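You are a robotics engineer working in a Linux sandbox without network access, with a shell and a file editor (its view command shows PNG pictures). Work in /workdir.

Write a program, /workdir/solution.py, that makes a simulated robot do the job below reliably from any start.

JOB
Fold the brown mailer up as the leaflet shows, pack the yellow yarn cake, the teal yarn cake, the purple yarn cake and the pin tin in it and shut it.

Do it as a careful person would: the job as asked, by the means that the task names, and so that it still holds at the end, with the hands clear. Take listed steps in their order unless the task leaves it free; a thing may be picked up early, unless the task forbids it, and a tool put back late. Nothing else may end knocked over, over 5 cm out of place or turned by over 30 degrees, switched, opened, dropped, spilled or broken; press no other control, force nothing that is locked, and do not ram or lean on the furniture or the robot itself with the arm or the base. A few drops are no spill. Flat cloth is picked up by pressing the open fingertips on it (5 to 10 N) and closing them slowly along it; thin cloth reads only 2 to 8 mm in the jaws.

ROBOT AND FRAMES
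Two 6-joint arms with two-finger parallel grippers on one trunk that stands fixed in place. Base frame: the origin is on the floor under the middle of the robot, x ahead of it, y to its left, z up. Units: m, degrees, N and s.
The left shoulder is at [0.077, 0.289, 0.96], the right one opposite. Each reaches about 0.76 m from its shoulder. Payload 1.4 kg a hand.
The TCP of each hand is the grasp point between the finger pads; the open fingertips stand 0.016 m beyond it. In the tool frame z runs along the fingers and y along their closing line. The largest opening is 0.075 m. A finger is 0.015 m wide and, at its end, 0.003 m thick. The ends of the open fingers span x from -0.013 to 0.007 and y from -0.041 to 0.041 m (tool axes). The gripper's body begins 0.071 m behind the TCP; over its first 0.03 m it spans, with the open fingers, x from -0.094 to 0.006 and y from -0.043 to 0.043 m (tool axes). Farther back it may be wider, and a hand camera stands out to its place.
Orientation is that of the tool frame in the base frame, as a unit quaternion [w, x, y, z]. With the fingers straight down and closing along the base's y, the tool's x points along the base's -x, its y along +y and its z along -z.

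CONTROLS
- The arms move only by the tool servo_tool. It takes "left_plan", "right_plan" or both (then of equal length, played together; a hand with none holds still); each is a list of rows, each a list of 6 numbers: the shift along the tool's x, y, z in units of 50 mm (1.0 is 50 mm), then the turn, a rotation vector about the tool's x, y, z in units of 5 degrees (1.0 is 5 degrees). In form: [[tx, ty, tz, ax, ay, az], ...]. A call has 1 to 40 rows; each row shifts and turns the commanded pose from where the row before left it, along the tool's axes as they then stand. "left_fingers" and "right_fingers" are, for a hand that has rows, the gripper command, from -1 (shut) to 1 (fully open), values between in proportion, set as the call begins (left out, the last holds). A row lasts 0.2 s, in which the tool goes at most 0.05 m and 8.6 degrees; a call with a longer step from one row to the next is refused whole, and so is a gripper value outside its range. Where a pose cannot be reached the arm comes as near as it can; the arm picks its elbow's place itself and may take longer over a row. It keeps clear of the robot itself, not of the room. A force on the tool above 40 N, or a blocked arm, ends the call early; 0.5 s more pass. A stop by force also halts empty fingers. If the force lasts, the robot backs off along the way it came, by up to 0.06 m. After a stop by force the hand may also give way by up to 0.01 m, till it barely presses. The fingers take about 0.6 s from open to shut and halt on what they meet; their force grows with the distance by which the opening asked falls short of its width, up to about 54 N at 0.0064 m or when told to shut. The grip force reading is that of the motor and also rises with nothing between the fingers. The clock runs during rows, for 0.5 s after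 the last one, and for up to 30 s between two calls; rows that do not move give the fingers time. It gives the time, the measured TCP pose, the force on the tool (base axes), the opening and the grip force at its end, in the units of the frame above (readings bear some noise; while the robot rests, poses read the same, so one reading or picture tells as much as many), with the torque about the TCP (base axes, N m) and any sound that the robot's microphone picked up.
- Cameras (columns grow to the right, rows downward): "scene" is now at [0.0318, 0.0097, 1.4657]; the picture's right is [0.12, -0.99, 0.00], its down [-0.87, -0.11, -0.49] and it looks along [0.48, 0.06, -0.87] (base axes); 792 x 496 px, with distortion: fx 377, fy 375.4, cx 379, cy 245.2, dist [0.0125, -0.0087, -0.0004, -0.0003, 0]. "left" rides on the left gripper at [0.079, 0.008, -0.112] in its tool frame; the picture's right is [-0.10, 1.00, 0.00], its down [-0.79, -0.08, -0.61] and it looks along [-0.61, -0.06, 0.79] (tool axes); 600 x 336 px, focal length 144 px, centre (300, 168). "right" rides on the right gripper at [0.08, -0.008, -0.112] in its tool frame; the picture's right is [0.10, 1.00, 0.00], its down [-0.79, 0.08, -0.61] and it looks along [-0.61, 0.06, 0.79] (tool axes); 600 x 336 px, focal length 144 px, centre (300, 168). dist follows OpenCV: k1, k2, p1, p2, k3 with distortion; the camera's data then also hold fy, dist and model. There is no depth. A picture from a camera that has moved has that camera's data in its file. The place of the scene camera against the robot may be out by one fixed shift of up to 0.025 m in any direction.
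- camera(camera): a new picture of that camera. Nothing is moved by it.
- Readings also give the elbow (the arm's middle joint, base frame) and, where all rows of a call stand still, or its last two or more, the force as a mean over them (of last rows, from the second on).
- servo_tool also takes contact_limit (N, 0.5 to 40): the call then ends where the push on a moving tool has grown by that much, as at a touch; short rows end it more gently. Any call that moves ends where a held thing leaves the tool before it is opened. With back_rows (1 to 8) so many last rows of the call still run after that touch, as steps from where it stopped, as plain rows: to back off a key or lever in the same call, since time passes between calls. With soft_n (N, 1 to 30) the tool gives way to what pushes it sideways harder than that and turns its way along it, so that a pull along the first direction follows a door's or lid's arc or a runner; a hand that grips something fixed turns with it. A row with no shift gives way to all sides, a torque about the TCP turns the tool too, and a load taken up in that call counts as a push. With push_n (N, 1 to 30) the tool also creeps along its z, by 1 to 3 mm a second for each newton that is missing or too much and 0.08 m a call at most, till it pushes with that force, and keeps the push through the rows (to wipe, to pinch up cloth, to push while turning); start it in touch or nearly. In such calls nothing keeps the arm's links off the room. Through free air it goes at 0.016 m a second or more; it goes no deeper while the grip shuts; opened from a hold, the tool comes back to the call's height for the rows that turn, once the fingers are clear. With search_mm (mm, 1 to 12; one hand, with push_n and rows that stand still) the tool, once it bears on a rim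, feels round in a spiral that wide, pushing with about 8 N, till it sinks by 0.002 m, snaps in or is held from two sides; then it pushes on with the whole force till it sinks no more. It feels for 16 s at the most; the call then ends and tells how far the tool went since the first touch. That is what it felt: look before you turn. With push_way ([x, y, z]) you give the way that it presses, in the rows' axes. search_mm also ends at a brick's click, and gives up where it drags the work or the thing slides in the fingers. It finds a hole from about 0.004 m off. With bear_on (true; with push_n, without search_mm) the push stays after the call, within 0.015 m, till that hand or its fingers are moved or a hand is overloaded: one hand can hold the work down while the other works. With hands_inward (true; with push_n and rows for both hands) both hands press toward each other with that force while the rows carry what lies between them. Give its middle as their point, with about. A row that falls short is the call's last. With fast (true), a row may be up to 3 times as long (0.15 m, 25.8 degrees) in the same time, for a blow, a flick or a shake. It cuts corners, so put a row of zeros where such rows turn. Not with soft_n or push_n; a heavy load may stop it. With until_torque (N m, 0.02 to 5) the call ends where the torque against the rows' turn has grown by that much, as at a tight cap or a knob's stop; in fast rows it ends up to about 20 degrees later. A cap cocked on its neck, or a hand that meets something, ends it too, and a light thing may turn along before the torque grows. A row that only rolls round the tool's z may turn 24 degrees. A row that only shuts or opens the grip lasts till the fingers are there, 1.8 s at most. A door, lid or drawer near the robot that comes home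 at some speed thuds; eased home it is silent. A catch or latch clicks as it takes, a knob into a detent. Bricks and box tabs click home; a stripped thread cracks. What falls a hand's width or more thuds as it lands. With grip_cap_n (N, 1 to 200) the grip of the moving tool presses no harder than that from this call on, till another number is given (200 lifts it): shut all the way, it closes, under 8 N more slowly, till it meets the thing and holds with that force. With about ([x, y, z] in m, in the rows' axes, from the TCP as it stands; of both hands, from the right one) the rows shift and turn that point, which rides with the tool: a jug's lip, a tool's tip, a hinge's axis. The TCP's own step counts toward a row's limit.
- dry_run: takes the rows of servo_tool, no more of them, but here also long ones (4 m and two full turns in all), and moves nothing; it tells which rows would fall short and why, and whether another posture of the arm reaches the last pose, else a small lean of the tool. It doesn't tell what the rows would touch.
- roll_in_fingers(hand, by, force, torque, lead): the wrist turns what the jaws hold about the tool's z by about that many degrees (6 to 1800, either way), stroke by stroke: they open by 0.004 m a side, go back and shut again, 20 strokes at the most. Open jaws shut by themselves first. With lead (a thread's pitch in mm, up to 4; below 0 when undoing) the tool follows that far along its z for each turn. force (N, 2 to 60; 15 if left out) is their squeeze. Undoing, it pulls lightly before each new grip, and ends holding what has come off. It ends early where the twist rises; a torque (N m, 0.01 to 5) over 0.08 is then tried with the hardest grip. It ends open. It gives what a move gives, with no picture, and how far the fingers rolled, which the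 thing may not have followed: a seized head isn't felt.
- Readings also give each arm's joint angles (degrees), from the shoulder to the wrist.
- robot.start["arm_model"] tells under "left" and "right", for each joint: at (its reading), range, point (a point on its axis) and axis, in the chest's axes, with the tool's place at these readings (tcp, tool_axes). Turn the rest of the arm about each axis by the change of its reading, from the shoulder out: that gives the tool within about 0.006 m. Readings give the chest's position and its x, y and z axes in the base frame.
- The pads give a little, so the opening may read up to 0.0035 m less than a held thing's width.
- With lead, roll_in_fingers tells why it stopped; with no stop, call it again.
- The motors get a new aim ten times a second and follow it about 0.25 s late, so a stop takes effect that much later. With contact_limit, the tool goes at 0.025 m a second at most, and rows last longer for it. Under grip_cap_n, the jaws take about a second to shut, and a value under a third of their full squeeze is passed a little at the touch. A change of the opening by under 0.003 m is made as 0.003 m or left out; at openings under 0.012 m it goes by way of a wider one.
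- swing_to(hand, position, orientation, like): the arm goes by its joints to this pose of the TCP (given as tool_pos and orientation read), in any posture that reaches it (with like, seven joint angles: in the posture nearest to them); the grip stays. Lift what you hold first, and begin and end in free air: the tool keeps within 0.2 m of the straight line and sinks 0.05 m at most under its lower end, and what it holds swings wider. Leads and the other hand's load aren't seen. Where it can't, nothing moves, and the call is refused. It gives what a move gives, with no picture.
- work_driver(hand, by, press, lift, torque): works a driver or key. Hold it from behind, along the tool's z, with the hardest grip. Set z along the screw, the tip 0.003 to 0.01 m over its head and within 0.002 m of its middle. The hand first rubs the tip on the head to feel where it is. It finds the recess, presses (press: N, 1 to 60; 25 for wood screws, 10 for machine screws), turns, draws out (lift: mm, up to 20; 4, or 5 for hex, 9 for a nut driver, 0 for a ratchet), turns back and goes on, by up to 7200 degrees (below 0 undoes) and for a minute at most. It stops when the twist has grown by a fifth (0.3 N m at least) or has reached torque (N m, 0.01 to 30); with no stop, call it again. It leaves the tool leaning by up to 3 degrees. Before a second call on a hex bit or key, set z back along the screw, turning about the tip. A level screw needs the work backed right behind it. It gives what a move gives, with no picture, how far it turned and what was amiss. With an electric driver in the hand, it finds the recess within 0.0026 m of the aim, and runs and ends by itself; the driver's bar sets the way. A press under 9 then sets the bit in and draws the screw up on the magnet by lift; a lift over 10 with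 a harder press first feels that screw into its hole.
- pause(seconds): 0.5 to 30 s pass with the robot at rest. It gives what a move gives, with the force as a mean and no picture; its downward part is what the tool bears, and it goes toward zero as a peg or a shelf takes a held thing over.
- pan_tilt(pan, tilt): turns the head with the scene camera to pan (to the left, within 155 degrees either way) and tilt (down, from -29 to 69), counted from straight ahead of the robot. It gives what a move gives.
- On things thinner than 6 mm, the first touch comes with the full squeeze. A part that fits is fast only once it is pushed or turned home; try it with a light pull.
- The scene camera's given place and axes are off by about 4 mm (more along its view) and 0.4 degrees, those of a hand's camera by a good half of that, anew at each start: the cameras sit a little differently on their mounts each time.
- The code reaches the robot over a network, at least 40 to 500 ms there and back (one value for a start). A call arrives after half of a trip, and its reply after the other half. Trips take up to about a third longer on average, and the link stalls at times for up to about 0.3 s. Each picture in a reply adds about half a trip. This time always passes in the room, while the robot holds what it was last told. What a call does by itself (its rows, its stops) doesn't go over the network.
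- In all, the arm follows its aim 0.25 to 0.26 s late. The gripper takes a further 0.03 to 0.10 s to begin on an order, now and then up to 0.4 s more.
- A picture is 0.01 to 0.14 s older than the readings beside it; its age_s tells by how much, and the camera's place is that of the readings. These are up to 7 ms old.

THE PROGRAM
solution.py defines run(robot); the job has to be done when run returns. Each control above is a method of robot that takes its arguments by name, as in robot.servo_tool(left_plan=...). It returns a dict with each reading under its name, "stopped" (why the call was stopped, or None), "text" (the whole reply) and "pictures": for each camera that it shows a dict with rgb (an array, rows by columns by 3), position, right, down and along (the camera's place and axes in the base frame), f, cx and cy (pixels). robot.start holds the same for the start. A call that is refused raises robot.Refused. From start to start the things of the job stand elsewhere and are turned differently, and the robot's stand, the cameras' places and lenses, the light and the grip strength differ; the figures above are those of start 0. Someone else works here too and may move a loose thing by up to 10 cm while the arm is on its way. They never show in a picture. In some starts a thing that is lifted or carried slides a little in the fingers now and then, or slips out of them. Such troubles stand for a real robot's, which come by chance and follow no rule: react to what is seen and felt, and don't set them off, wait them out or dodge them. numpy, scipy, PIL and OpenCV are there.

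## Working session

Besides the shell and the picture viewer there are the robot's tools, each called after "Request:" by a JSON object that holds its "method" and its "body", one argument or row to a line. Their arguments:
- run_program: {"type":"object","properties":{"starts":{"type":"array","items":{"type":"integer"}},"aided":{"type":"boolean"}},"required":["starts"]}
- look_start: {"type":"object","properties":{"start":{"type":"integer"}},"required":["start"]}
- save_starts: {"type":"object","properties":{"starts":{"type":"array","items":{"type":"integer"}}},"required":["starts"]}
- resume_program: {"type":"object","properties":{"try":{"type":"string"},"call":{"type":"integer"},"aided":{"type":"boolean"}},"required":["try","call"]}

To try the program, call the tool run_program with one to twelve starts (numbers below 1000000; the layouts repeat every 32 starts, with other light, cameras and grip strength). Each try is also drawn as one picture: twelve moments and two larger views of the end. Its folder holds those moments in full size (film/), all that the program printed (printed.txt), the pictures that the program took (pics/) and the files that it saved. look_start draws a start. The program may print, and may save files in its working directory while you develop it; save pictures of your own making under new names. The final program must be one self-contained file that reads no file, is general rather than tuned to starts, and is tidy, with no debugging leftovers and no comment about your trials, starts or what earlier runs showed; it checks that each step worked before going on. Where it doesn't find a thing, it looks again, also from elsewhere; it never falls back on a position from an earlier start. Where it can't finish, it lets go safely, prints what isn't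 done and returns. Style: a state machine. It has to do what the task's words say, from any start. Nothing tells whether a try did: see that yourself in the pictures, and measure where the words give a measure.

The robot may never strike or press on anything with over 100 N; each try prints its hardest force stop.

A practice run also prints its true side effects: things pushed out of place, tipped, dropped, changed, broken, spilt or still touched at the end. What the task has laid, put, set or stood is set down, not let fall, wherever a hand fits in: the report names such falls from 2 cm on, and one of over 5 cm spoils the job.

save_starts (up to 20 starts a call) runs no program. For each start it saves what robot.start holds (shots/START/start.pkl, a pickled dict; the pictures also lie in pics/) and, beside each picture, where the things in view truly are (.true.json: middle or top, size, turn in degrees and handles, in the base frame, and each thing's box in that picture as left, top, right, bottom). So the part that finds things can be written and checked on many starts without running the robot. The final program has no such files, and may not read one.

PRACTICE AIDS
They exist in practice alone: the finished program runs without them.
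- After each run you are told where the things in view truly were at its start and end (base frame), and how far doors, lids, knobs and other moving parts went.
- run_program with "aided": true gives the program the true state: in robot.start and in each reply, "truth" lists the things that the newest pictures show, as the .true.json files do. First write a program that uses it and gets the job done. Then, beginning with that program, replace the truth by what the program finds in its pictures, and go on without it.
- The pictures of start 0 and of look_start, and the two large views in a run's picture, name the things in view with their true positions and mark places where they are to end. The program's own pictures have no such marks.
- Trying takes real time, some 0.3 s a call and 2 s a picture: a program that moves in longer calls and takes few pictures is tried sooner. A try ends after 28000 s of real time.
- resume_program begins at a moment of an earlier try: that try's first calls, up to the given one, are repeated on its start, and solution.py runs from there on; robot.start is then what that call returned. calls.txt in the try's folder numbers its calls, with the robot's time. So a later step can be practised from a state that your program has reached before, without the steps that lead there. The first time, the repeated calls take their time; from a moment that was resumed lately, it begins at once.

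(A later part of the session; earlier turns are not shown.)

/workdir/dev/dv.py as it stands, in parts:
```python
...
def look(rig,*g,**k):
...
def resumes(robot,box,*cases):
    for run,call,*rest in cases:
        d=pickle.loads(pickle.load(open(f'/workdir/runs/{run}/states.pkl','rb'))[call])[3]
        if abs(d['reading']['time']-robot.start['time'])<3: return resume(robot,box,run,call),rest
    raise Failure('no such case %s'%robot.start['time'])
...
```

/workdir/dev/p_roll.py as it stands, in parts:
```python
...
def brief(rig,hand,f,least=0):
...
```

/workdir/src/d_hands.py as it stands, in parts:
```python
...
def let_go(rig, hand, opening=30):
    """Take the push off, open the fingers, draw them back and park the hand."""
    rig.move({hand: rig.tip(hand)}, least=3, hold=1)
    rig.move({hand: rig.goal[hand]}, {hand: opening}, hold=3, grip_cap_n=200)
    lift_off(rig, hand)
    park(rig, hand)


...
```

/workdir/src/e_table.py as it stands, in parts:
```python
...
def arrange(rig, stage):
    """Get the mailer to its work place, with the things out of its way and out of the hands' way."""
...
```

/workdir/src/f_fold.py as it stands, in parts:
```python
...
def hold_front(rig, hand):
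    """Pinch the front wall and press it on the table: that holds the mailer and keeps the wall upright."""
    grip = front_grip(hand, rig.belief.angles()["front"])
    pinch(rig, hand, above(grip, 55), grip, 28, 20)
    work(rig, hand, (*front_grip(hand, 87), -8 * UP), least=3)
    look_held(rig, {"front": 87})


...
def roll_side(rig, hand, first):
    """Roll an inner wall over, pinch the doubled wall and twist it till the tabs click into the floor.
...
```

```bash
cd /workdir; cat src/c_motion.py src/d_hands.py src/i_run.py
```

```text
# ---------------------------------------------------------------- moving the arms

FRICTION = vec(0.42, 0.22, 0.3, 0.72, 0.7, 0.77)       # how far each joint rests behind its command when idle
GEAR_LOSS = 0.15                                       # and how much farther for each degree of strain
WEIGHT = vec(0, 36, 26, 4.3, 4.3, 0)                   # what each joint carries (N)
SAG = vec(0, 0.014, 0.055, 0.05, 0.14, 0)              # the share of it that the motors do not make up for
MOST_STRAIN, MOST_LAG = 15.0, 100.0                    # an arm that lags much more counts as blocked
BACKLASH = vec(0.2, 0.06, 0.02, 0.07, 0.1, 0.06)       # how far each link rests behind its motor
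STIFFNESS = vec(80, 80, 80, 10, 10, 10) * 1000 * RAD   # N mm for a degree


def matrix_of(quaternion):
    return Rotation.from_quat(np.roll(quaternion, -1)).as_matrix()


def wrench(push=()):
    return np.r_[push, np.zeros(6)][:6]


def friction(hand, joints, strain):
    """For each joint, the dead band about its command and the sag under the arm's weight (degrees)."""
    _, frame, places, ways = chain(hand, joints)
    levers = jacobian(places[5] + 50 * frame[:, 2], places, ways)[2] / RAD
    levers[1] = 0.6 * levers[1] + 0.4 * jacobian((places[2] + places[3]) / 2, places, ways)[2, 1] / RAD
    carried = WEIGHT * levers / STIFFNESS
    return FRICTION + GEAR_LOSS * np.abs(carried + strain), SAG * carried


class Rig:
    """The robot, driven in true coordinates: it makes up for the arms' errors and their joints' friction."""

    def __init__(self, robot):
        self.robot = robot
        self.belief = Belief()
        self.reading = robot.start
        self.clicks = 0
        self.site = None
        self.head = None
        self.seen = None
        self.shape = {}
        self.locked = set()
        self.carried = None
        self.command = {hand: self.read_joints(hand) for hand in HANDS}
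        self.exact = dict.fromkeys(HANDS, False)
        self.way = {hand: np.zeros(6) for hand in HANDS}
        self.strain = {hand: np.zeros(6) for hand in HANDS}
        self.goal = {hand: None for hand in HANDS}
        self.push = {hand: np.zeros(6) for hand in HANDS}

    def read_tool(self, hand):
        return np.array(self.reading[hand + "_tool_pos"]) * 1000, matrix_of(self.reading[hand + "_orientation"])

    def read_joints(self, hand):
        """The joint readings, sharpened with the finer reading of the tool's place."""
        joints = np.delete(np.array(self.reading[hand + "_joint angles"], float), 2)
        at, _, places, ways = chain(hand, joints)
        slope = jacobian(at, places, ways)[:3]
        return joints + slope.T @ np.linalg.solve(slope @ slope.T + 8 * np.eye(3), self.read_tool(hand)[0] - at)

    def joints(self, hand):
        return self.read_joints(hand) - BACKLASH * self.way[hand]

    def tip(self, hand):
        """The true pose of the point midway between the fingers' ends."""
        place, axes = chain(hand, self.joints(hand), self.belief[hand])[:2]
        return place + axes @ TIP, axes

    def width(self, hand):
        return self.reading[hand + "_width"] * 1000

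    def solve(self, hand, pose, seed=None):
        return solve_arm(hand, pose, seed, self.belief[hand])

    def view(self, name):
        view = View(name, self.robot.camera(camera=name)["pictures"][name])
        if name in HANDS:
            view.read_tool, view.joints = self.read_tool(name), self.joints(name)
        return view

    def fill(self, commands):
        """The commands with further rows put in wherever a step would be too long."""
        rows = {hand: [self.command[hand]] for hand in commands}
        for targets in zip(*commands.values()):
            steps = [(chain(hand, rows[hand][-1]), chain(hand, target)) for hand, target in zip(commands, targets)]
            parts = int(np.ceil(max(max(np.linalg.norm(b[0] - a[0]) / 42, np.linalg.norm(rotvec(a[1].T @ b[1])) / 7.6, 1)
                                    for a, b in steps)))
            for hand, target in zip(commands, targets):
                rows[hand] += list(np.linspace(rows[hand][-1], target, parts + 1)[1:])
        return rows

    def send(self, commands, openings=None, **options):
        """Play rows of commanded joint angles, as many for each hand.

        A stop sets both arms' commands back to where the arms are.  Unless a thing is being carried, the
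        stop that reports a thing leaving the fingers is only card giving way, and the rows go on.
        """
        options.update({hand + "_fingers": float(np.clip(width / 37.5 - 1, -1, 1))
                        for hand, width in (openings or {}).items()})
        for _ in range(12):
            rows = self.fill(commands)
            for hand in rows:
                poses = [chain(hand, joints)[:2] for joints in rows[hand][:41]]
                options[hand + "_plan"] = [np.r_[a[1].T @ (b[0] - a[0]) / 50, rotvec(a[1].T @ b[1]) / 5].tolist()
                                           for a, b in zip(poses, poses[1:])]
            self.reading = self.robot.servo_tool(**options)
            self.clicks += self.reading["text"].count("click")
            stop, played = self.reading["stopped"], len(poses) - 1
            holding = {hand: self.command[hand] for hand in HANDS if stop and hand not in rows and self.push[hand].any()}
            self.command.update({hand: rows[hand][played] for hand in rows})
            for hand in HANDS if stop else rows if "out of reach" in self.reading["text"] else ():
                self.command[hand], self.exact[hand] = self.read_joints(hand), False
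            if stop and (self.carried or "left the tool" not in stop):
                raise Failure(stop)
            if stop:
                played = int(re.search(r"row (\d+)|$", stop)[1] or played) - 1
            commands = {hand: rows[hand][played + 1:] for hand in rows}
            count = len(next(iter(commands.values())))
            if not count:
                return
            commands.update({hand: [command] * count for hand, command in holding.items()})
        raise Failure("the arms were stopped again and again")

    def swing(self, hand, pose):
        """Go by the joints to a pose in free air, after which the arm's command is known exactly."""
        joints = solve_arm(hand, pose)[0]
        self.reading = self.robot.swing_to(hand=hand, position=((pose[0] - pose[1] @ TIP) / 1000).tolist(),
                                           orientation=np.roll(Rotation.from_matrix(pose[1]).as_quat(), 1).tolist())
        self.command[hand], self.exact[hand] = joints, True
        self.way[hand] = np.clip((joints - self.read_joints(hand)) / FRICTION, -1, 1)
        self.goal[hand], self.push[hand], self.strain[hand] = None, np.zeros(6), np.zeros(6)

    def lead(self, hand, aims, steady):
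        """Commands under which the joints, for all their friction, follow the aims and push as asked.

        To keep a hard push steady they go on from the last goal, past which that push bends the joints.
        """
        now, way, before, rows = self.joints(hand), self.way[hand], self.strain[hand], []
        if steady:
            now = self.solve(hand, self.goal[hand], now)[0]
        for *pose, push in aims:
            joints, miss = self.solve(hand, pose, now)
            if miss > 7:
                raise Failure(f"the {hand} hand cannot reach {np.round(pose[0])}")
            _, _, places, ways = chain(hand, joints)
            slope = jacobian(pose[0], places, ways)
            strain = slope.T @ (push / vec(RAD, RAD, RAD, 1, 1, 1)) / STIFFNESS
            strain /= max(1, np.abs(strain).max() / MOST_STRAIN, np.linalg.norm(slope[:3] @ strain) / MOST_LAG)
            way = np.clip(way + (joints - now + strain - before) / 0.2, -1, 1)
            band, sag = friction(hand, joints, strain)
            rows.append(joints + (BACKLASH + band) * way + sag + strain)
            now, before = joints, strain
        self.way[hand], self.strain[hand] = way, before
        return rows

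    def move(self, paths, openings=None, step=12.0, hold=2, least=1, steady=False, **options):
        """Take the fingertips through aims (as many for each hand), at most step mm to a row.

        An aim is a place, tool axes and, if the hand is to push there, a force or a wrench.
        """
        aims = {}
        for hand, path in paths.items():
            aims[hand] = [(*(self.goal[hand] or self.tip(hand)), self.push[hand])]
            aims[hand] += [(*aim[:2], wrench(*aim[2:])) for aim in (path if isinstance(path, list) else [path])]
        rows = {hand: [] for hand in aims}
        for pairs in zip(*(zip(path, path[1:]) for path in aims.values())):
            parts = int(np.ceil(max(max(np.linalg.norm(b[0] - a[0]) / step, least,
                                        np.linalg.norm(rotvec(a[1].T @ b[1])) / min(7, step / 2.5)) for a, b in pairs)))
            for hand, (a, b) in zip(aims, pairs):
                rows[hand] += [(*blend(a, b, k), a[2] + (b[2] - a[2]) * k) for k in np.arange(1, parts + 1) / parts]
        commands = {hand: self.lead(hand, rows[hand], steady) for hand in aims}
        for hand in aims:
            commands[hand] += commands[hand][-1:] * hold
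            self.goal[hand], self.push[hand] = rows[hand][-1][:2], rows[hand][-1][2]
        self.send(commands, openings, **options)

    def miss(self, hand):
        """From the fingertips to their goal."""
        return self.goal[hand][0] - self.tip(hand)[0]

    def settle(self, hands, tolerance=1.0, tries=4):
        """Nudge the joints until the fingertips are on their goals."""
        for _ in range(tries):
            commands = {}
            for hand in hands:
                place, axes = self.tip(hand)
                miss = np.r_[self.goal[hand][0] - place, rotvec(self.goal[hand][1] @ axes.T)]
                if np.linalg.norm(miss[:3]) < tolerance:
                    continue
                slope = jacobian(place, *chain(hand, self.joints(hand))[2:]) * vec(1, 1, 1, .3, .3, .3)[:, None]
                miss[3:] *= 0.3
                step = np.linalg.solve(slope.T @ slope + 0.02 * np.eye(6), slope.T @ miss)
                way = np.clip(self.way[hand] + step / 0.1, -1, 1)
                band = friction(hand, self.joints(hand), self.strain[hand])[0]
                command = self.command[hand] + step + (band + BACKLASH) * (way - self.way[hand]) * 0.9
                commands[hand], self.way[hand] = [command] * 2, way
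            if not commands:
                return
            self.send(commands)


# ---------------------------------------------------------------- ways of using the hands

def stance(hand, lean=0, toward=0, heading=0):
    """Tool axes in the box frame.

    The hand leans towards the robot (toward = 0) or its own side (90).  The fingers close from left
    to right (heading = 0) or from front to back (90, their broad side turned to the other hand).
    """
    mirror = np.diag([1.0, -SIDE[hand], 1.0])
    return mirror @ rz(toward) @ ry(-lean) @ rz(heading - toward) @ mirror @ DOWN


def sided(hand, x, y, z):
    """A point or direction, its y counted towards the hand's own side."""
    return vec(x, SIDE[hand] * y, z)


def above(pose, height):
    return pose[0] + UP * height, pose[1]


def touching(point, normal, axes, opening=0, finger=None):
    """The pose in which a fingertip just touches a surface at this point.

    Of open fingers it is the one that lies in the direction given as finger.
    """
    x, y, _ = axes.T @ normal
    if finger is None:
        return point + normal * (6.5 * abs(x) + 3 * abs(y)), axes
    closing = axes[:, 1] * np.sign(axes[:, 1] @ finger)
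    return point + normal * (6.5 * abs(x) + 1.5 * abs(y)) - closing * (opening / 2 + 1.5), axes


def placed(rig, aims):
    """Aims in the box frame, turned into the base frame."""
    origin, frame = rig.belief.box()
    return [(origin + frame @ place, frame @ axes, (wrench(*push).reshape(2, 3) @ frame.T).ravel())
            for place, axes, *push in (aims if isinstance(aims, list) else [aims])]


def work(rig, hand, aims, opening=None, **options):
    """Move one hand through aims given in the box frame."""
    rig.move({hand: placed(rig, aims)}, None if opening is None else {hand: opening}, **options)


def follow(rig, hand, aims):
    """As work, but aim by aim, pushing the harder the farther the fingers fall behind."""
    extra = np.zeros(3)
    for place, axes, push in placed(rig, aims):
        rig.move({hand: (place, axes, push + wrench(extra))}, step=6, least=2, hold=0)
        extra = np.clip(extra + 0.1 * rig.miss(hand), -3, 3)


def reaches(rig, hand, poses):
    """Whether the hand gets to all these poses without stretching or folding its arm to the utmost."""
    return all(miss < 1 and 42 < joints[2] < 165 for joints, miss in (rig.solve(hand, pose) for pose in poses))


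def parking(hand):
    return sided(hand, 270, 400, 950), DOWN


def park(rig, *hands):
    """Take the hands aside, out of the head camera's way."""
    rig.move({hand: parking(hand) for hand in hands}, step=40, hold=0)
    for hand in hands:
        if not rig.exact[hand]:
            rig.swing(hand, parking(hand))


def lift_off(rig, hand, distance=70):
    """Take the push off and draw the fingers back the way they point, unless that leads to the robot's body."""
    place, axes = rig.goal[hand]
    away = 1.2 * UP if axes[0, 2] > 0.8 else unit(UP - axes[:, 2])
    rig.move({hand: [(place, axes), (place + UP * 8, axes), (place + away * distance, axes)]}, step=15, least=2, hold=0)


def let_go(rig, hand, opening=30):
    """Take the push off, open the fingers, draw them back and park the hand."""
    rig.move({hand: rig.tip(hand)}, least=3, hold=1)
    rig.move({hand: rig.goal[hand]}, {hand: opening}, hold=3, grip_cap_n=200)
    lift_off(rig, hand)
    park(rig, hand)


def hold_down(rig, hand, x, y, axes):
    """Pin the card to the table with the shut fingertips."""
    pose = touching(sided(hand, x, y, CARD), UP, axes)
    work(rig, hand, above(pose, 25), 0, step=30)
    work(rig, hand, above(pose, 1), step=8, hold=1)
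    work(rig, hand, (*pose, -18 * UP), least=4)


def pinch(rig, hand, approach, grip, opening, force, thickness=CARD):
    """Lower the open fingers astride a wall and shut them on it."""
    work(rig, hand, approach, opening, step=30)
    work(rig, hand, grip, step=10)
    rig.settle([hand], 1.2, 3)
    work(rig, hand, grip, 0, hold=7, grip_cap_n=force)
    if not thickness / 2 < rig.width(hand) < thickness + 5:
        raise Failure(f"the {hand} hand did not get hold of the card")


# ---------------------------------------------------------------- the state machine

STATES = {  # for each state: the stage whose work place it needs, its action and the action's arguments
    "find the blank": (None, survey),
    "gauge the arms": (None, calibrate),
    "gauge the arms at the work place": (FLAT, calibrate),
    "lift the lid's edge": (FLAT, pry_flap, "right", "wing"),
    "lift the right edge": (FLAT, pry_flap, "right", "inner"),
    "lift the left edge": (FLAT, pry_flap, "left", "inner"),
    "lift the front edge": (FLAT, lift_front),
    "raise the back wall": (FLAT, raise_back),
    "raise the front wall": (RAISED, raise_front),
    "fold the right ears in": (RAISED, fold_ears, "right"),
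    "fold the left ears in": (RAISED, fold_ears, "left"),
    "raise the left wall": (RAISED, raise_side, "left", 76),
    "raise the right wall": (RAISED, raise_side, "right", 88),
    "roll the right wall over": (RAISED, roll_side, "right", True),
    "roll the left wall over": (LOCKED, roll_side, "left", False),
    **{f"pack the {count} thing": (LOCKED, pack) for count in ("first", "second", "third", "fourth")},
    "fold the left wing": (LOCKED, fold_wing, "left"),
    "fold the right wing": (LOCKED, fold_wing, "right"),
    "fold the tuck flap": (LOCKED, crease_tuck, "left"),
    "tuck the lid in": (None, tuck_in, "left"),
    "press the lid shut": (None, shut_lid, "left"),
}
TRIES = 4


def withdraw(rig):
    """Put down what is carried, take all push off, let go and park both hands."""
    if rig.carried and holds(rig, rig.carried[0]):
        hand, _, grip = rig.carried
        rig.goal[hand] = rig.tip(hand)
        haul(rig, [above(rig.tip(hand), 15), above(grip, max(40, rig.tip(hand)[0][2] - grip[0][2]))], step=15)
        set_down(rig, grip)
    rig.carried = None
    for hand in HANDS:
        if np.linalg.norm(rig.tip(hand)[0] - parking(hand)[0]) > 30:
            rig.goal[hand] = rig.tip(hand)
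            let_go(rig, hand, min(75, rig.width(hand) + 20))


def play(rig, todo):
    """Go through the states in order; one that fails is entered again once the hands are clear."""
    failures = 0
    while todo and failures < TRIES:
        stage, action, *arguments = STATES[todo[0]]
        try:
            if failures:
                withdraw(rig)
            if stage is not None:
                arrange(rig, stage)
            action(rig, *arguments)
            todo, failures = todo[1:], 0
        except (Failure, rig.robot.Refused) as trouble:
            print(f"Could not {todo[0]}: {trouble}")
            failures += 1
    if todo:
        try:
            withdraw(rig)
        except (Failure, rig.robot.Refused) as trouble:
            print(f"Could not take the hands away: {trouble}")
        print("Not done: " + "; ".join(todo))
    else:
        print("The mailer is folded, packed and shut.")


def run(robot):
    play(Rig(robot), list(STATES))
```

```bash
cd /workdir; cat src/e_table.py
```

```text
# ---------------------------------------------------------------- the table and what stands on it

# Areas in the box frame (x from, x to, y from, y to) for each stage of the mailer: its own, and with what
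# the hands need low down.
FLAT, RAISED, LOCKED = STAGES = range(3)
TRAY_AREA = [(-107, 107, -144, 144), (-54, 54, -212, 212)]
BLANK_AREA = TRAY_AREA + [(107, 205, -131, 131), (107, 258, -85, 85)]
AREAS = BLANK_AREA, TRAY_AREA, [(-56, 56, -102, 180)]
ROOMS = (BLANK_AREA + [(-10, 35, -228, 228), (107, 230, -283, 0), (-125, -107, -64, 37)],
         TRAY_AREA + [(-68, 91, -315, 315), (-191, -107, -117, 0), (54, 190, -195, 195)],
         [(-68, 75, -260, 315), (-195, -54, -120, -70)])
TOLERANCES = (7, 9, 3), (10, 18, 5), (6, 15, 4)
HANDY = vec(390, -20, 0)   # the mailer's place (x, y, yaw) at which both hands reach all of it best
PIVOT = vec(45, 0, 0)      # the point of the blank about which it turns in the least room
TRUNK = vec(155, 880)      # the robot's own body reaches so far forward and so high
HULL = vec(*[(x, y, z) for x in (-94, 7) for y in (-47, 47) for z in (-71, -111)],
           *[(102, y, z) for y in (-22, 22) for z in (-125, -153)],
           *[(x, y, -190) for x in (-86, -2) for y in (-42, 42)])  # corners of the hand, from the fingertips


def seen_from(places, points):
    """Points of the table in the box frame, for each of these places of the mailer."""
    places, points = np.reshape(places, (-1, 1, 3)), np.asarray(points)
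    local = (points[..., 0] - places[..., 0] + 1j * (points[..., 1] - places[..., 1])) * np.exp(-1j * RAD * places[..., 2])
    return local.real, local.imag


def apart(points, places, areas):
    """How far each point is from the nearest of the areas, with the mailer at any of the places (below 0: inside)."""
    x, y = seen_from(places, points)
    beyond = np.array([(np.maximum(x0 - x, x - x1), np.maximum(y0 - y, y - y1)) for x0, x1, y0, y1 in areas])
    return (np.linalg.norm(np.maximum(beyond, 0), axis=1) + np.minimum(beyond.max(1), 0)).min((0, 1))


class Site:
    """The table's edges, the leaflet that leans back on its stand, and where the things to be packed stand."""

    def __init__(self, table, edges, leaflet):
        self.table = table
        self.front, self.right = edges
        self.corner, self.axes = leaflet[0], rz(leaflet[1])
        self.things = {}
        self.packed = []
        self.places = self.work_place(FLAT), self.work_place(RAISED), HANDY + (13, 0, 0)

    def inland(self, points):
        return np.minimum(points[..., 0] - self.front, points[..., 1] - self.right)

    def off_leaflet(self, points):
        depth, width, height = np.moveaxis((points - self.corner) @ self.axes, -1, 0)
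        return np.maximum((0.7 * height - depth) / 1.22, -width)

    def stand(self):
        """Points along the two sides of the leaflet's stand that face the work."""
        steps = np.arange(0, 300, 20)[:, None]
        return self.corner + np.r_[steps * self.axes[:, 1], steps[:10] * self.axes[:, 0]]

    def others(self, name=None):
        return np.array([foot for other, foot in self.things.items() if other != name] + [vec(0, 0, 0)])

    def headroom(self, pose):
        """How far the hand keeps from the leaflet and the robot's body."""
        hull = pose[0] + HULL @ pose[1].T
        return min(self.off_leaflet(np.r_[hull, [pose[0]]]).min(), (hull[:, ::2] - TRUNK).max(1).min() - 20)

    def work_place(self, stage):
        """The handiest place for the mailer at which it, and the left hand behind it, keep off the leaflet."""
        xs, ys = (range(350, 436, 5), range(-130, -19, 5)) if stage == FLAT else (range(380, 401, 2), [HANDY[1]])
        areas, borne = (BLANK_AREA, 103) if stage == FLAT else (TRAY_AREA + [(0, 80, 0, 300)], 66)

        def cost(place):
            crowding = max(0, 12 - apart(self.stand(), place, areas).min()) + max(0, self.front + borne - place[0])
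            return np.abs(place - HANDY) @ (1, 0.7, 0) + 20 * crowding

        return min((vec(x, y, 0) for x in xs for y in ys), key=cost)

    def route(self, start, goal, areas):
        """One or two legs, each a row of places, that lead the mailer round the leaflet to its goal."""
        first, last = (vec(x, y, wrap(yaw)) + rz(yaw) @ PIVOT for x, y, yaw in (start, goal))
        trunk = vec(*[(TRUNK[0] + 15, y) for y in range(-450, 300, 30)])
        gap = min(11, apart(self.stand(), [start, goal], areas).min()) - 3

        def legs(*bends):
            ways = [np.linspace(a, b, 9) for a, b in zip((first, *bends), (*bends, last))]
            return [way - [rz(yaw) @ PIVOT for yaw in way[:, 2]] for way in ways]

        def cost(route):
            places = np.concatenate(route)
            return (np.linalg.norm(np.diff(places, axis=0) * (1, 1, 2), axis=1).sum() + 40 * len(route)
                    + 40 * max(0, gap - apart(self.stand(), places, areas).min())
                    + 3 * max(0, -apart(trunk, places[2:], areas).min())
                    + 60 * np.sum(apart(self.others(), places, areas) < RADIUS + 8))

        return min([legs()] + [legs(vec(x, y, yaw)) for x in range(360, 481, 20) for y in range(-220, 61, 20)
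                               for yaw in np.linspace(first[2], last[2], 5)], key=cost)


# ---------------------------------------------------------------- carrying things

LEAN = 25  # a thing is held with the hand leaning so far, as it has to lean over the tray's wall


def around(foot, name, axes, up=UP):
    """The pose in which the fingers' ends lie along the upper part of a round thing that stands at foot."""
    return foot + up * max(THINGS[name][0] - 9, 13) + axes[:, 2] * 8, axes


def in_tray(rig, foot):
    return "left rim" in rig.locked and apart([foot], rig.belief["box"], [(-45, 45, -80, 80)])[0] < 0


def tray_grip(rig, hand, name, slot):
    """The grip on a thing at this place of the tray: the hand keeps off the lid by tipping what is near it."""
    tip = ry(np.interp(slot[0], (-20, -3, 20), (0, -10, -18)))
    foot = vec(*slot, CARD + RADIUS * abs(tip[2, 0]))
    return placed(rig, around(foot, name, tip @ stance(hand, LEAN, 90, 90), tip[:, 2]))[0][:2]


def best_grip(rig, hand, name, foot, lean=LEAN):
    """The grip on a thing at this place that keeps clear of its neighbours, the leaflet and the robot, or None."""
    def merit(toward):
        place, axes = grip = around(foot, name, stance(hand, lean, toward, toward))
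        fingers = place + vec(*[(x, y, z) for x, z in ((0, 0), (-25, -22), (-45, -45)) for y in (-38, 38)]) @ axes.T
        offsets = fingers[:, None] - rig.site.others(name)
        neighbours = np.maximum(np.linalg.norm(offsets[..., :2], axis=-1) - RADIUS - 7, offsets[..., 2] - 30).min()
        return min(neighbours, rig.site.headroom(grip), rig.site.headroom(above(grip, 60)), 15) - 0.03 * abs(toward - 50)

    if in_tray(rig, foot):
        return tray_grip(rig, hand, name, np.ravel(seen_from(rig.belief["box"], [foot])))
    for toward in sorted(range(-60, 151, 15), key=merit, reverse=True):
        grip = around(foot, name, stance(hand, lean, toward, toward))
        if merit(toward) > -2 and reaches(rig, hand, [grip, above(grip, 60)]):
            return grip
    return None


def nearer_hand(foot):
    return "left" if foot[1] > 0 else "right"


def free_spot(rig, hand, name, room, lean):
    """The nearest place out of the way at which this hand can set a thing down and pack it from later, or None."""
    site, source = rig.site, rig.site.things[name]
    spots = vec(*[(x, y, site.table) for x in range(240, 641, 10) for y in range(-480, 501, 10)])
    spots = spots[(site.inland(spots) > 30) & (site.off_leaflet(spots) > 45) & (room(spots) > RADIUS + 14)
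                  & (np.linalg.norm(spots[:, None] - site.others(name), axis=-1).min(1) > 70)
                  & (SIDE[hand] * spots[:, 1] > 0)]
    order = np.argsort(np.linalg.norm(spots - source, axis=1) + np.abs(spots[:, 0] - 400) / 3 - 3 * np.minimum(room(spots), 55))
    for spot in spots[order[:60]]:
        if all(best_grip(rig, hand, name, spot, angle) for angle in {lean, LEAN}):
            return spot
    return None


def locate(rig, *names):
    """Find these things anywhere on the table: with the head camera, and failing that with the hands' cameras."""
    missing = set(names)
    for view in itertools.chain(glances(rig), overviews(rig)) if missing else ():
        for name in sorted(missing):
            foot = find_thing(view, rig.belief, rig.site, name)
            if foot is not None:
                rig.site.things[name] = foot
                missing.remove(name)
        if not missing:
            break
    if missing:
        raise Failure(f"the {min(missing)} is not to be seen")


def take(rig, hand, name, lean=LEAN):
    """Hover over a thing, see with the hand's camera that it is still there, and grip it."""
    site = rig.site
    expected = site.things.pop(name)
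    for height in (70, 55, 85, 70):
        grip = best_grip(rig, hand, name, expected, lean)
        if grip is None:
            raise Failure(f"the {hand} hand cannot get at the {name}")
        rig.move({hand: above(grip, height)}, {hand: 54 if in_tray(rig, expected) else 70}, step=30, hold=3, grip_cap_n=200)
        foot = find_thing(rig.view(hand), rig.belief, site, name, expected, (130, 130))
        if foot is not None and np.linalg.norm(foot - expected) < 12:
            break
        expected = expected if foot is None else foot
    else:
        raise Failure(f"the {name} was not where the hand went for it")
    grip = grip[0] + foot - expected, grip[1]
    rig.move({hand: [above(grip, 40), grip]}, step=10)
    rig.settle([hand], 1.5, 2)
    rig.move({hand: grip}, {hand: 0}, hold=8, grip_cap_n=6)
    if not holds(rig, hand):
        raise Failure(f"the fingers did not get hold of the {name}")
    site.things[name], rig.carried = foot, (hand, name, grip)
    return grip


def holds(rig, hand):
    return 22 < rig.width(hand) < 52


def haul(rig, path, **options):
    """Move the hand that carries a thing, and make sure that it still has it."""
    hand, name, _ = rig.carried
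    rig.move({hand: path}, **options)
    if not holds(rig, hand):
        raise Failure(f"the {name} slipped from the fingers")


def low_way(rig, goal):
    """Poses that take the carried thing to just above the goal, no higher than the things on the way call for."""
    _, name, grip = rig.carried
    line = np.linspace(grip[0], goal[0], 30)[:, None, :2]
    height = 10 if np.linalg.norm(line - rig.site.others(name)[:, :2], axis=-1).min() > 62 else 40
    return [above(grip, height), above(goal, height)]


def set_down(rig, pose, spare=18):
    """Lower the carried thing until it stands, open the fingers by so much and raise them."""
    hand = rig.carried[0]
    haul(rig, [above(pose, 2), (*pose, -0.8 * UP)], step=8, least=2)
    rig.carried = None
    rig.move({hand: pose}, {hand: rig.width(hand) + spare}, hold=3, grip_cap_n=200)
    rig.move({hand: above(pose, 60)}, step=15, hold=0)


def put_aside(rig, name, room):
    """Carry a thing out of the way; where its own side of the table has no room, pass it to the other hand."""
    site, hand = rig.site, nearer_hand(rig.site.things[name])
    for hand in (hand, OTHER[hand]):
        lean = next((lean for lean in (LEAN, 35, 45, 15) if best_grip(rig, hand, name, site.things[name], lean)), None)
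        if lean is not None:
            break
    else:
        raise Failure(f"neither hand can get at the {name}")
    spot = free_spot(rig, hand, name, room, lean)
    if spot is None:
        spot = passing_spot(rig, hand, name, lean)
    goal = best_grip(rig, hand, name, spot, lean)
    take(rig, hand, name, lean)
    haul(rig, low_way(rig, goal), step=20)
    set_down(rig, goal)
    site.things[name] = spot
    park(rig, hand)


def passing_spot(rig, hand, name, lean):
    """A place just over the table's middle, on the flat blank if need be, that both hands reach."""
    site = rig.site
    for x in (400, 340, 460):
        spot = sided(hand, x, -20, site.table)
        spot[2] += CARD * (apart([spot], rig.belief["box"], BLANK_AREA)[0] < RADIUS / 2)
        if (not rig.shape and np.linalg.norm(site.others(name) - spot, axis=1).min() > 70
                and best_grip(rig, hand, name, spot, lean) and best_grip(rig, OTHER[hand], name, spot)):
            return spot
    raise Failure(f"there is no room to put the {name} aside")


# ---------------------------------------------------------------- sliding the mailer

DRAG, GIVE = 2.3, 5  # the force (N) that slides the pressed card, and how far the fingers move before it does
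INNER_GRIPS = [(x, s * y) for x, y in ((0, 125), (80, 115), (0, 55), (160, 45), (235, 50)) for s in (1, -1)]
EDGE_GRIPS = [(x, s * y) for x, y in ((0, 180), (-80, 115), (165, 100)) for s in (1, -1)]


def pressing(rig, hand, grip, places, stances):
    """Poses in which the shut fingers ride on this point of the mailer through these places, or None."""
    points = [vec(x, y, rig.site.table + CARD) + rz(yaw) @ vec(*grip, 0) for x, y, yaw in places]
    for axes in stances if rig.site.inland(np.array(points)).min() > 10 else ():
        poses = [touching(point, UP, axes) for point in points]
        if min(map(rig.site.headroom, poses)) > 0 and reaches(rig, hand, [above(poses[0], 50), poses[-1], above(poses[-1], 50)]):
            return poses
    return None


def sliding_paths(rig, places):
    """For each hand a path on the mailer: far apart on the blank, and in front of the back wall once that stands."""
    options, walled = {}, rig.shape.get("back", 0) > 10
    for hand in HANDS:
        if walled:
            grips, stances = [(-5, SIDE[hand] * y) for y in (128, 108, 88)], [rz(places[0][2]) @ stance(hand, 33, 90, 90)]
        else:
            grips = INNER_GRIPS + ([] if rig.shape else EDGE_GRIPS)
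            stances = stance(hand, 15, 90), stance(hand, 25, 45), stance(hand, 35, 45)
        options[hand] = [path for grip in grips if (path := pressing(rig, hand, grip, places, stances))]

    def merit(pair):
        left, right = (np.array([pose[0] for pose in path]) for path in pair)
        awkward = sum(np.abs(path[:, 0] - 400).max() for path in (left, right)) + np.abs(left + right)[:, 1].max()
        return min(np.linalg.norm(left[0] - right[0]), 260) - awkward / 4 - 20 * max(0, 140 - (left - right)[:, 1].min())

    pairs = list(itertools.product(options["left"], options["right"]))
    if not pairs or not walled and merit(max(pairs, key=merit)) < 0:
        return None
    return dict(zip(HANDS, max(pairs, key=merit)))


def slide(rig, leg):
    """Press both hands on the mailer and take it along this leg, as far as they can follow it in one stroke."""
    for count in (9, 7, 5, 3):
        places = leg[:count:2]
        if (count == 3 or abs(places[-1][2] - places[0][2]) < 50) and (paths := sliding_paths(rig, places)):
            break
    else:
        raise Failure("the hands cannot get at the mailer to slide it")
    press, level = -8 * UP, vec(1, 1, 0)
    rig.move({hand: above(paths[hand][0], 50) for hand in HANDS}, dict.fromkeys(HANDS, 0), step=30, grip_cap_n=200)
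    rig.move({hand: [above(paths[hand][0], 1), (*paths[hand][0], press)] for hand in HANDS}, step=10, least=3, hold=1)
    landed, pull = {hand: rig.miss(hand) * level for hand in HANDS}, dict.fromkeys(HANDS, 0)
    for i in range(1, len(places)):
        aims = {}
        for hand in HANDS:
            way = paths[hand][i][0] - paths[hand][i - 1][0]
            way /= max(np.linalg.norm(way), 2)
            aims[hand] = paths[hand][i][0] + GIVE * way, paths[hand][i][1], press + DRAG * way + pull[hand]
        rig.move(aims, step=10, least=3, hold=1)
        pull = {hand: np.clip(pull[hand] + (rig.miss(hand) * level - landed[hand]) / 20, -2, 2) for hand in HANDS}
    rig.move({hand: [rig.tip(hand), above(rig.tip(hand), 70)] for hand in HANDS}, step=20, least=2, hold=0)
    park(rig, *HANDS)
    rig.belief.reset(WHERE["box"], places[-1], 1)


def front_grip(hand, angle):
    """The pose in which the fingers pinch the raised front wall."""
    return on_panel({"front": angle}, "front", -84, SIDE[hand] * 38), ry(angle - 90) @ stance(hand, 35, 90, 90)


def tow(rig, leg):
    """Pinch the raised front wall and lead the mailer along this leg."""
    for hand in HANDS[::1 if leg[0][1] > HANDY[1] else -1]:
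        place, axes = front_grip(hand, 87)
        path = [(vec(x, y, rig.site.table) + rz(yaw) @ place, rz(yaw) @ axes) for x, y, yaw in leg]
        if reaches(rig, hand, [above(path[0], 55), *path[::4]]):
            break
    else:
        raise Failure("the hands cannot get at the mailer to move it")
    grip = front_grip(hand, rig.belief.angles()["front"])
    pinch(rig, hand, above(grip, 55), grip, 28, 20)
    rig.move({hand: path}, step=10)
    rig.settle([hand], 1.5, 3)
    let_go(rig, hand)
    rig.belief.reset(WHERE["box"], leg[-1], 1)


def arrange(rig, stage):
    """Get the mailer to its work place, with the things out of its way and out of the hands' way."""
    site, areas, goal = rig.site, AREAS[stage], rig.site.places[stage]
    tolerance = TOLERANCES[max(stage, bool(rig.shape))]
    for _ in range(16):
        look(rig)
        for name in site.things:
            foot = find_thing(rig.seen, rig.belief, site, name, site.things[name], (130, 130))
            site.things[name] = site.things[name] if foot is None else foot
        locate(rig, *set(THINGS) - set(site.things) - set(site.packed))
        place = rig.belief["box"] * (1, 1, 0) + (0, 0, wrap(rig.belief["box"][2]))
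        legs = site.route(place, goal, areas) if np.any(np.abs(place - goal) > tolerance) else []
        if len(legs) > 1 and np.all(np.abs(legs[0][-1] - place) < (12, 12, 4)):
            del legs[0]

        def room(points):
            return np.min([apart(points, np.concatenate([[place], *legs]), areas),
                           *(apart(points, site.places[later], ROOMS[later]) for later in STAGES[stage:])], axis=0)

        blocking = [name for name, foot in site.things.items() if room([foot])[0] < RADIUS + 5 and not in_tray(rig, foot)]
        if blocking:
            put_aside(rig, min(blocking, key=lambda name: room([site.things[name]])[0]), room)
        elif legs:
            (tow if rig.shape.get("front", 0) > 62 else slide)(rig, legs[0])
        else:
            return
    raise Failure("the mailer does not get to its work place")
```

```bash
cd /workdir; cat src/d_looks.py src/g_pack.py src/h_lid.py
```

```text
# ---------------------------------------------------------------- looking

GAZES = [((20, 110, 110), rz(-30)), ((70, 40, 60), ry(-25) @ rz(-70)), ((-20, 30, 55), rx(-30) @ rz(-90)),
         ((30, 140, 55), rx(-30)), ((60, 20, 55), rx(-25) @ ry(-20) @ rz(20)), ((-20, 60, 60), ry(15) @ rz(-20))]
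HEAD_POSES = ((0, 62), (0, 50), (-22, 62), (22, 62))


def glances(rig):
    """Pictures of the head camera from one pose of the head after another; the first is its usual one."""
    for pan, tilt in HEAD_POSES:
        if rig.head != (pan, tilt):
            rig.reading, rig.head = rig.robot.pan_tilt(pan=pan, tilt=tilt), (pan, tilt)
        yield rig.view("scene")


def overviews(rig):
    """Pictures of the hands' cameras from above their own halves of the table."""
    for x, hand in itertools.product((330, 430), HANDS):
        rig.move({hand: (sided(hand, x, 270, 900), stance(hand, 15))}, step=30, hold=3)
        view = rig.view(hand)
        park(rig, hand)
        yield view


def look(rig, *guesses, spread=10):
    """Find the mailer anew, since it may have been moved.

    Each guess holds angles that creases may now have; where the outline leaves it open, the first one stands.
    """
    guesses = guesses or ({},)
    for count, view in enumerate(glances(rig)):
        trials = []
        for guess in guesses:
            trials.append(rig.belief.copy())
            trials[-1].reset(WHERE["box"], rig.belief["box"], (3, 3, 1))
            trials[-1].expect({**dict.fromkeys(CREASES, 0), **rig.shape}, 3 if rig.shape else 0.01)
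            trials[-1].expect(dict.fromkeys(rig.locked, 90), 0.1)
            trials[-1].expect(guess, spread)
        *place, yaw = rig.belief["box"]
        reach, turned = (300, 88) if count else (140, 32)
        match = match_mailer(view, trials[0], place, (reach, reach), yaw + np.arange(-turned, turned + 1, 4))
        if np.any(np.abs(match - rig.belief["box"]) > (9, 9, 5)):
            for trial in trials[:]:
                trials.append(trial.copy())
                trials[-1].reset(WHERE["box"], match, (8, 8, 3))
        shares = [trial.update(view, gauge=False) + 0.01 * (i == 0) for i, trial in enumerate(trials)]
        if max(shares) > 0.4:
            best = int(np.argmax(shares))
            rig.belief, rig.seen, angles = trials[best], view, trials[best].angles()
            rig.shape.update({name: angles[name] for name in guesses[best % len(guesses)]})
            return angles
    raise Failure("the mailer is not to be seen")


def look_closely(rig, view, *guesses):
    """Measure the guessed creases in the picture of a hand's camera; tells whether it showed the mailer."""
    trials = [rig.belief.copy() for _ in guesses]
    for trial, guess in zip(trials, guesses):
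        trial.reset(WHERE["box"], trial["box"], (3, 3, 1))
        trial.expect(guess, 8)
    shares = [trial.update(view, gauge=False) + 0.01 * (i == 0) for i, trial in enumerate(trials)]
    if max(shares) > 0.4:
        rig.shape.update({name: trials[np.argmax(shares)].angles()[name] for name in guesses[0]})
    return max(shares) > 0.4


def look_from_side(rig, *guesses):
    """As look, and then along the lid's creases with a hand's camera, since the head sees too little of them."""
    look(rig, *guesses)
    for hand in HANDS[::-1]:
        pose = placed(rig, (sided(hand, 80, 290, 70), stance(hand, 25, 40, 40)))[0][:2]
        if rig.site.headroom(pose) < 0 or not reaches(rig, hand, [pose]):
            continue
        rig.move({hand: pose}, step=30, hold=3)
        view = rig.view(hand)
        park(rig, hand)
        if look_closely(rig, view, *guesses):
            return rig.shape
    raise Failure("the mailer is not to be seen from its side")


def survey(rig):
    """Find the flat blank wherever it lies, the table's edges and the leaflet."""
    park(rig, *HANDS)
    for view in glances(rig):
        belief = rig.belief.copy()
        belief.reset(WHERE["box"], HANDY, (100, 100, 30))
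        belief.reset(WHERE["box"], match_mailer(view, belief, (420, -50), (240, 320), range(-180, 180, 4)), (20, 20, 4))
        if belief.update(view) > 0.4 and (leaflet := find_leaflet(view, belief)):
            rig.belief, rig.site = belief, Site(belief["table"][0], find_table(view, belief), leaflet)
            return
    raise Failure("the blank and the leaflet are not to be seen")


def gaze_poses(rig, hand):
    """Poses over the flat blank that bend the arm in many ways, within its reach and clear of the leaflet."""
    origin, frame = rig.belief.box()
    anchor, mirror = origin + frame @ vec(50, 0, 0) - vec(50, 0, 0), np.diag([1.0, SIDE[hand], 1.0])
    anchor[0] = np.clip(anchor[0], 330, 400)
    for _ in range(20):
        poses = [(anchor + mirror @ place, mirror @ axes @ mirror @ DOWN) for place, axes in GAZES]
        if min(rig.site.off_leaflet(place + HULL @ axes.T).min() for place, axes in poses) < 25:
            anchor[0] -= 12
        elif reaches(rig, hand, poses):
            return poses
        else:
            anchor += sided(hand, -3, 15, 0)
    raise Failure(f"the {hand} hand has no room to look at the blank")


def calibrate(rig):
    """Look at the flat blank with all three cameras, which shows the arms' and the cameras' errors."""
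    look(rig)
    belief = rig.belief.copy()
    belief.reset(WHERE["box"], belief["box"], (25, 25, 3))
    belief.update(rig.seen)
    for hand in HANDS:
        fitted = 0
        for pose in gaze_poses(rig, hand):
            rig.move({hand: pose}, {hand: 0}, step=30, hold=3)
            trial = belief.copy()
            if trial.update(rig.view(hand)) > 0.45:
                belief, fitted = trial, fitted + 1
        park(rig, hand)
        if fitted < 4:
            raise Failure(f"the {hand} hand's camera did not make out the blank")
    before, rig.belief = rig.belief, belief
    try:
        place = belief["box"]
        look(rig)
        if np.any(np.abs(rig.belief["box"] - place) > (4, 4, 1.5)):
            raise Failure("the blank was moved while the arms were gauged")
    except Failure:
        rig.belief = before
        raise
    leaflet = find_leaflet(rig.seen, rig.belief)
    if leaflet is not None:
        rig.site = Site(rig.belief["table"][0], find_table(rig.seen, rig.belief), leaflet)


# ---------------------------------------------------------------- packing

SLOTS = [(20, 57), (-3, 19), (20, -19), (-3, -57)]  # a zigzag that leaves room for the wings and the tuck flap


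def pack(rig):
    """Put the thing that stands farthest to the left, or lies astray in the tray, into the tray's next free place."""
    site, slot = rig.site, SLOTS[len(rig.site.packed)]
    locate(rig, *set(THINGS) - set(site.packed))
    name = max(site.things, key=lambda name: (in_tray(rig, site.things[name]), site.things[name][1]))
    if not best_grip(rig, nearer_hand(site.things[name]), name, site.things[name]):
        put_aside(rig, name, lambda points: apart(points, rig.belief["box"], ROOMS[LOCKED]))
    hand, astray = nearer_hand(site.things[name]), in_tray(rig, site.things[name])
    grip = take(rig, hand, name)
    goal, short = (tray_grip(rig, hand, name, (slot[0], slot[1] - gap)) for gap in (0, 5 * bool(site.packed)))
    entry = placed(rig, around(sided(hand, -25, 205, 0), name, stance(hand, LEAN, 90, 90)))[0][:2]
    way = [above(grip, 40)] if astray else low_way(rig, entry) + [(entry[0] + UP * 72, goal[1])]
    haul(rig, way + [above(short, 64)], step=20)
    rig.settle([hand], 1.5, 2)
    haul(rig, above(short, 3), step=8, hold=0)
    set_down(rig, goal, 7)
    rig.move({hand: (rig.goal[hand][0] + sided(hand, -30, 40, 40), goal[1])}, step=20, hold=0)
    park(rig, hand)
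    del site.things[name]
    look(rig)
    foot = find_thing(rig.seen, rig.belief, site, name, rig.belief["box"], (130, 160))
    if foot is not None and np.linalg.norm(np.ravel(seen_from(rig.belief["box"], [foot])) - slot) > 12:
        site.things[name] = foot
        raise Failure(f"the {name} did not come to stand in its place")
    site.packed.append(name)


# ---------------------------------------------------------------- the lid

TRAY = {"front": 90, "back": 90, **{f"{hand} {name}": 90 for hand in HANDS
                                    for name in ("front ear", "back ear", "outer", "rim", "inner")}}
WING_PATH = (-20, 0, 30, 60, 90, 120, 157, 120, 95, 62)
STRADDLE = 36  # the opening in which the fingers keep the tuck flap folded under the lid


def tuck_aim(hand, lid, tuck, tilt, opening, finger, rest, radius=33, lean=38):
    """The aim at which the front (-1) or rear (1) fingertip holds the tuck flap, pushing towards the lid's hinge."""
    corner = on_panel({**TRAY, "lid": lid, "tuck": tuck}, "tuck", 211.5 + radius, 0, 0)
    axes = ry(-tilt) @ stance(hand, lean, 90, 90)
    place = corner + 6.5 * axes[:, 0] * np.sign(axes[2, 0]) - ry(-tilt)[:, 0] * finger * opening / 2
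    push = spring(STIFF["tuck"], tuck, rest) / (radius * np.sin(max(tuck, 40) * RAD)) * unit(vec(54, 0, 54.6) - corner)
    return place + sided(hand, 0, 10, 0), axes, push + ry(-lid) @ vec(-spring(STIFF["lid"], lid) / 100, 0, 0)


def tuck_pinch(hand, lid, tuck):
    return tuck_aim(hand, lid, tuck, min(lid + tuck, 72), CARD, 1, 0, 24, 46)[:2]


def pinch_tuck(rig, hand):
    angles = rig.belief.angles()
    grip = tuck_pinch(hand, angles["back"] + angles["lid"] - 90, angles["tuck"])
    pinch(rig, hand, above(grip, 50), grip, 40, 200)


def fold_wing(rig, hand):
    """Fold a wing of the upright lid forward while the other hand holds the lid by its tuck flap."""
    holder = OTHER[hand]
    pinch_tuck(rig, holder)
    work(rig, holder, (*tuck_pinch(holder, 0, 0), -6 * UP), least=3)
    first, last = vec(56, 88, 0), vec(53, 55, -35)
    aims = [bend(TRAY, hand + " wing", angle, 170, SIDE[hand] * 119,
                 stance(hand, *first + (last - first) * np.clip(angle / 90, 0, 1)), rest=0 if i < 7 else 80)
            for i, angle in enumerate(WING_PATH)]
    push_flap(rig, hand, [(4, 40, 0)], aims, 9, closely=True)
    park(rig, hand)
    let_go(rig, holder)
    check_crease(rig, hand + " wing", 86, 91, 60, 20)


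def crease_tuck(rig, hand):
    """Turn the pinched flap as far as the wrist goes and lean the lid back under it; then set the lid upright again."""
    def folding(lid, tuck):
        pull = spring(STIFF["tuck"], tuck) + spring(STIFF["lid"], -lid)
        return *tuck_pinch(hand, lid, tuck), ry(-lid) @ vec(pull / 104, 0, -2)

    hold_side(rig, OTHER[hand])
    pinch_tuck(rig, hand)
    work(rig, hand, [folding(*stage) for stage in ((0, 30), (0, 55), (-8, 78), (-24, 96), (-40, 112))], step=10, hold=25)
    work(rig, hand, [tuck_pinch(hand, *stage) for stage in ((-20, 80), (0, 62), (12, 58), (24, 48))], step=10, hold=8)
    work(rig, hand, tuck_pinch(hand, 4, 60), step=10)
    place, axes = rig.goal[hand]
    rig.move({hand: (place, axes)}, {hand: 30}, hold=3)
    rig.move({hand: [(place - axes[:, 2] * 50, axes), (place - axes[:, 2] * 50 + UP * 45, axes)]}, step=15)
    park(rig, hand)
    let_go(rig, OTHER[hand])
    tuck = look_from_side(rig, *({"lid": 0, "tuck": tuck} for tuck in (62, 35, 5)))["tuck"]
    if tuck < 50:
        raise Failure(f"the tuck flap stands at {tuck:.0f} degrees only")


def lid_aim(hand, lid, tilt, opening, force):
    """The aim at which the rear fingertip presses the lid down."""
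    corner = on_panel({**TRAY, "lid": lid}, "lid", 178, SIDE[hand] * 10, 0)
    axes = ry(-tilt) @ stance(hand, 38, 90, 90)
    return corner + 6.5 * axes[:, 0] * np.sign(axes[2, 0]) - ry(-tilt)[:, 0] * opening / 2, axes, -force * UP


def lid_angle(rig):
    """Look how far the lid is down."""
    guesses = ({"lid": lid, "tuck": tuck} for lid, tuck in ((90, 90), (68, 103), (45, 68), (22, 68), (2, 64)))
    return look_from_side(rig, *guesses)["lid"]


def press_lid(rig, hand, opening):
    """Press on the lid, harder if it sticks, until it is down; hold it there to set its crease."""
    for force in (8, 14, 20):
        work(rig, hand, lid_aim(hand, 91, -6, opening, force), least=3)
        rig.reading = rig.robot.pause(seconds=7)
        if rig.miss(hand)[2] > -2:
            break
    work(rig, hand, lid_aim(hand, 90, -6, opening, 0), least=3)
    lift_off(rig, hand)
    park(rig, hand)


def lower_lid(rig, hand, start):
    """Bring the straddled lid down step by step, pressing harder while its wings rub on the walls."""
    push = 1.5
    for lid in (*np.linspace(start, 73, 7)[1:], 73, 73, 73):
        work(rig, hand, (*tuck_aim(hand, lid, 118, lid - 28, STRADDLE, -1, 62)[:2], -push * UP), step=8, least=2, hold=0)
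        lag = -rig.miss(hand)[2]
        push = np.clip(push + (lag - 2) / 3, 1.5, 9)
        if lid == 73 and lag < 5:
            break
    if lag > 10:
        raise Failure("the lid does not go down")


def tuck_in(rig, hand):
    """Roll the tuck flap under between the fingers, lower it behind the front wall and let it spring against it."""
    rest = lid_angle(rig)
    if rest > 55 and rig.shape["tuck"] > 84:
        return
    if rest > 32:
        raise Failure("the lid hangs too low for the fingers to roll its tuck flap under")
    upright = rest < 12
    if upright:
        arrange(rig, LOCKED)
        hold_side(rig, OTHER[hand])
    first = tuck_aim(hand, rest, 50, rest - 10, 46, -1, 62)
    work(rig, hand, above(first, 60), 46, step=30)
    work(rig, hand, first, step=8)
    rig.settle([hand], 1, 3)
    for lid, tuck, tilt in ((6, 65, -12), (7, 80, -14), (7, 97, -17), (8, 114, -20)):
        work(rig, hand, tuck_aim(hand, rest + lid, tuck, rest + tilt, 46, -1, 62), step=6)
    last = tuck_aim(hand, rest + 9, 116, rest - 20, STRADDLE, -1, 62)
    work(rig, hand, last, STRADDLE, hold=3)
    work(rig, hand, (*last[:2], -UP), least=3)
    if upright:
        let_go(rig, OTHER[hand])
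    lower_lid(rig, hand, rest + 10)
    for lid, tilt, opening in ((79, 36, STRADDLE), (82, 20, 37), (84, 0, 39), (88, -6, 54)):
        work(rig, hand, lid_aim(hand, lid, tilt, opening, 6), opening, step=8)
    press_lid(rig, hand, 54)
    if lid_angle(rig) < 55 or rig.shape["tuck"] < 84:
        raise Failure("the tuck flap did not go in behind the front wall")


def shut_lid(rig, hand):
    """Press the lid again if it still stands proud of the walls."""
    if rig.shape["lid"] < 85:
        touch = lid_aim(hand, rig.shape["lid"], -6, 0, 0)
        work(rig, hand, above(touch, 40), 0, step=30)
        work(rig, hand, touch, step=8)
        press_lid(rig, hand, 0)
        if lid_angle(rig) < 85:
            raise Failure(f"the lid stands at {rig.shape['lid']:.0f} degrees only")
```

```bash
cd /workdir; cat > solution.py <<'E'
exec(open('/workdir/dev/p_roll.py').read())
@dev
def run(robot,box):
    rig,r=resumes(robot,box,('134_start149',355,0),('134_start159',355,0))
    hold_front(rig,'left');let_go(rig,'left');look(rig)
    brief(rig,'right',lambda:roll_side(rig,'right',True))
    arrange(rig,LOCKED)
    brief(rig,'left',lambda:roll_side(rig,'left',False),2)
E
ls runs | tail -12
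```

```text
134_start136
134_start137
134_start149
134_start159
135_start149
136_start149
137_start149
138_start149
139_start149
140_start149
141_start149
142_start149
```

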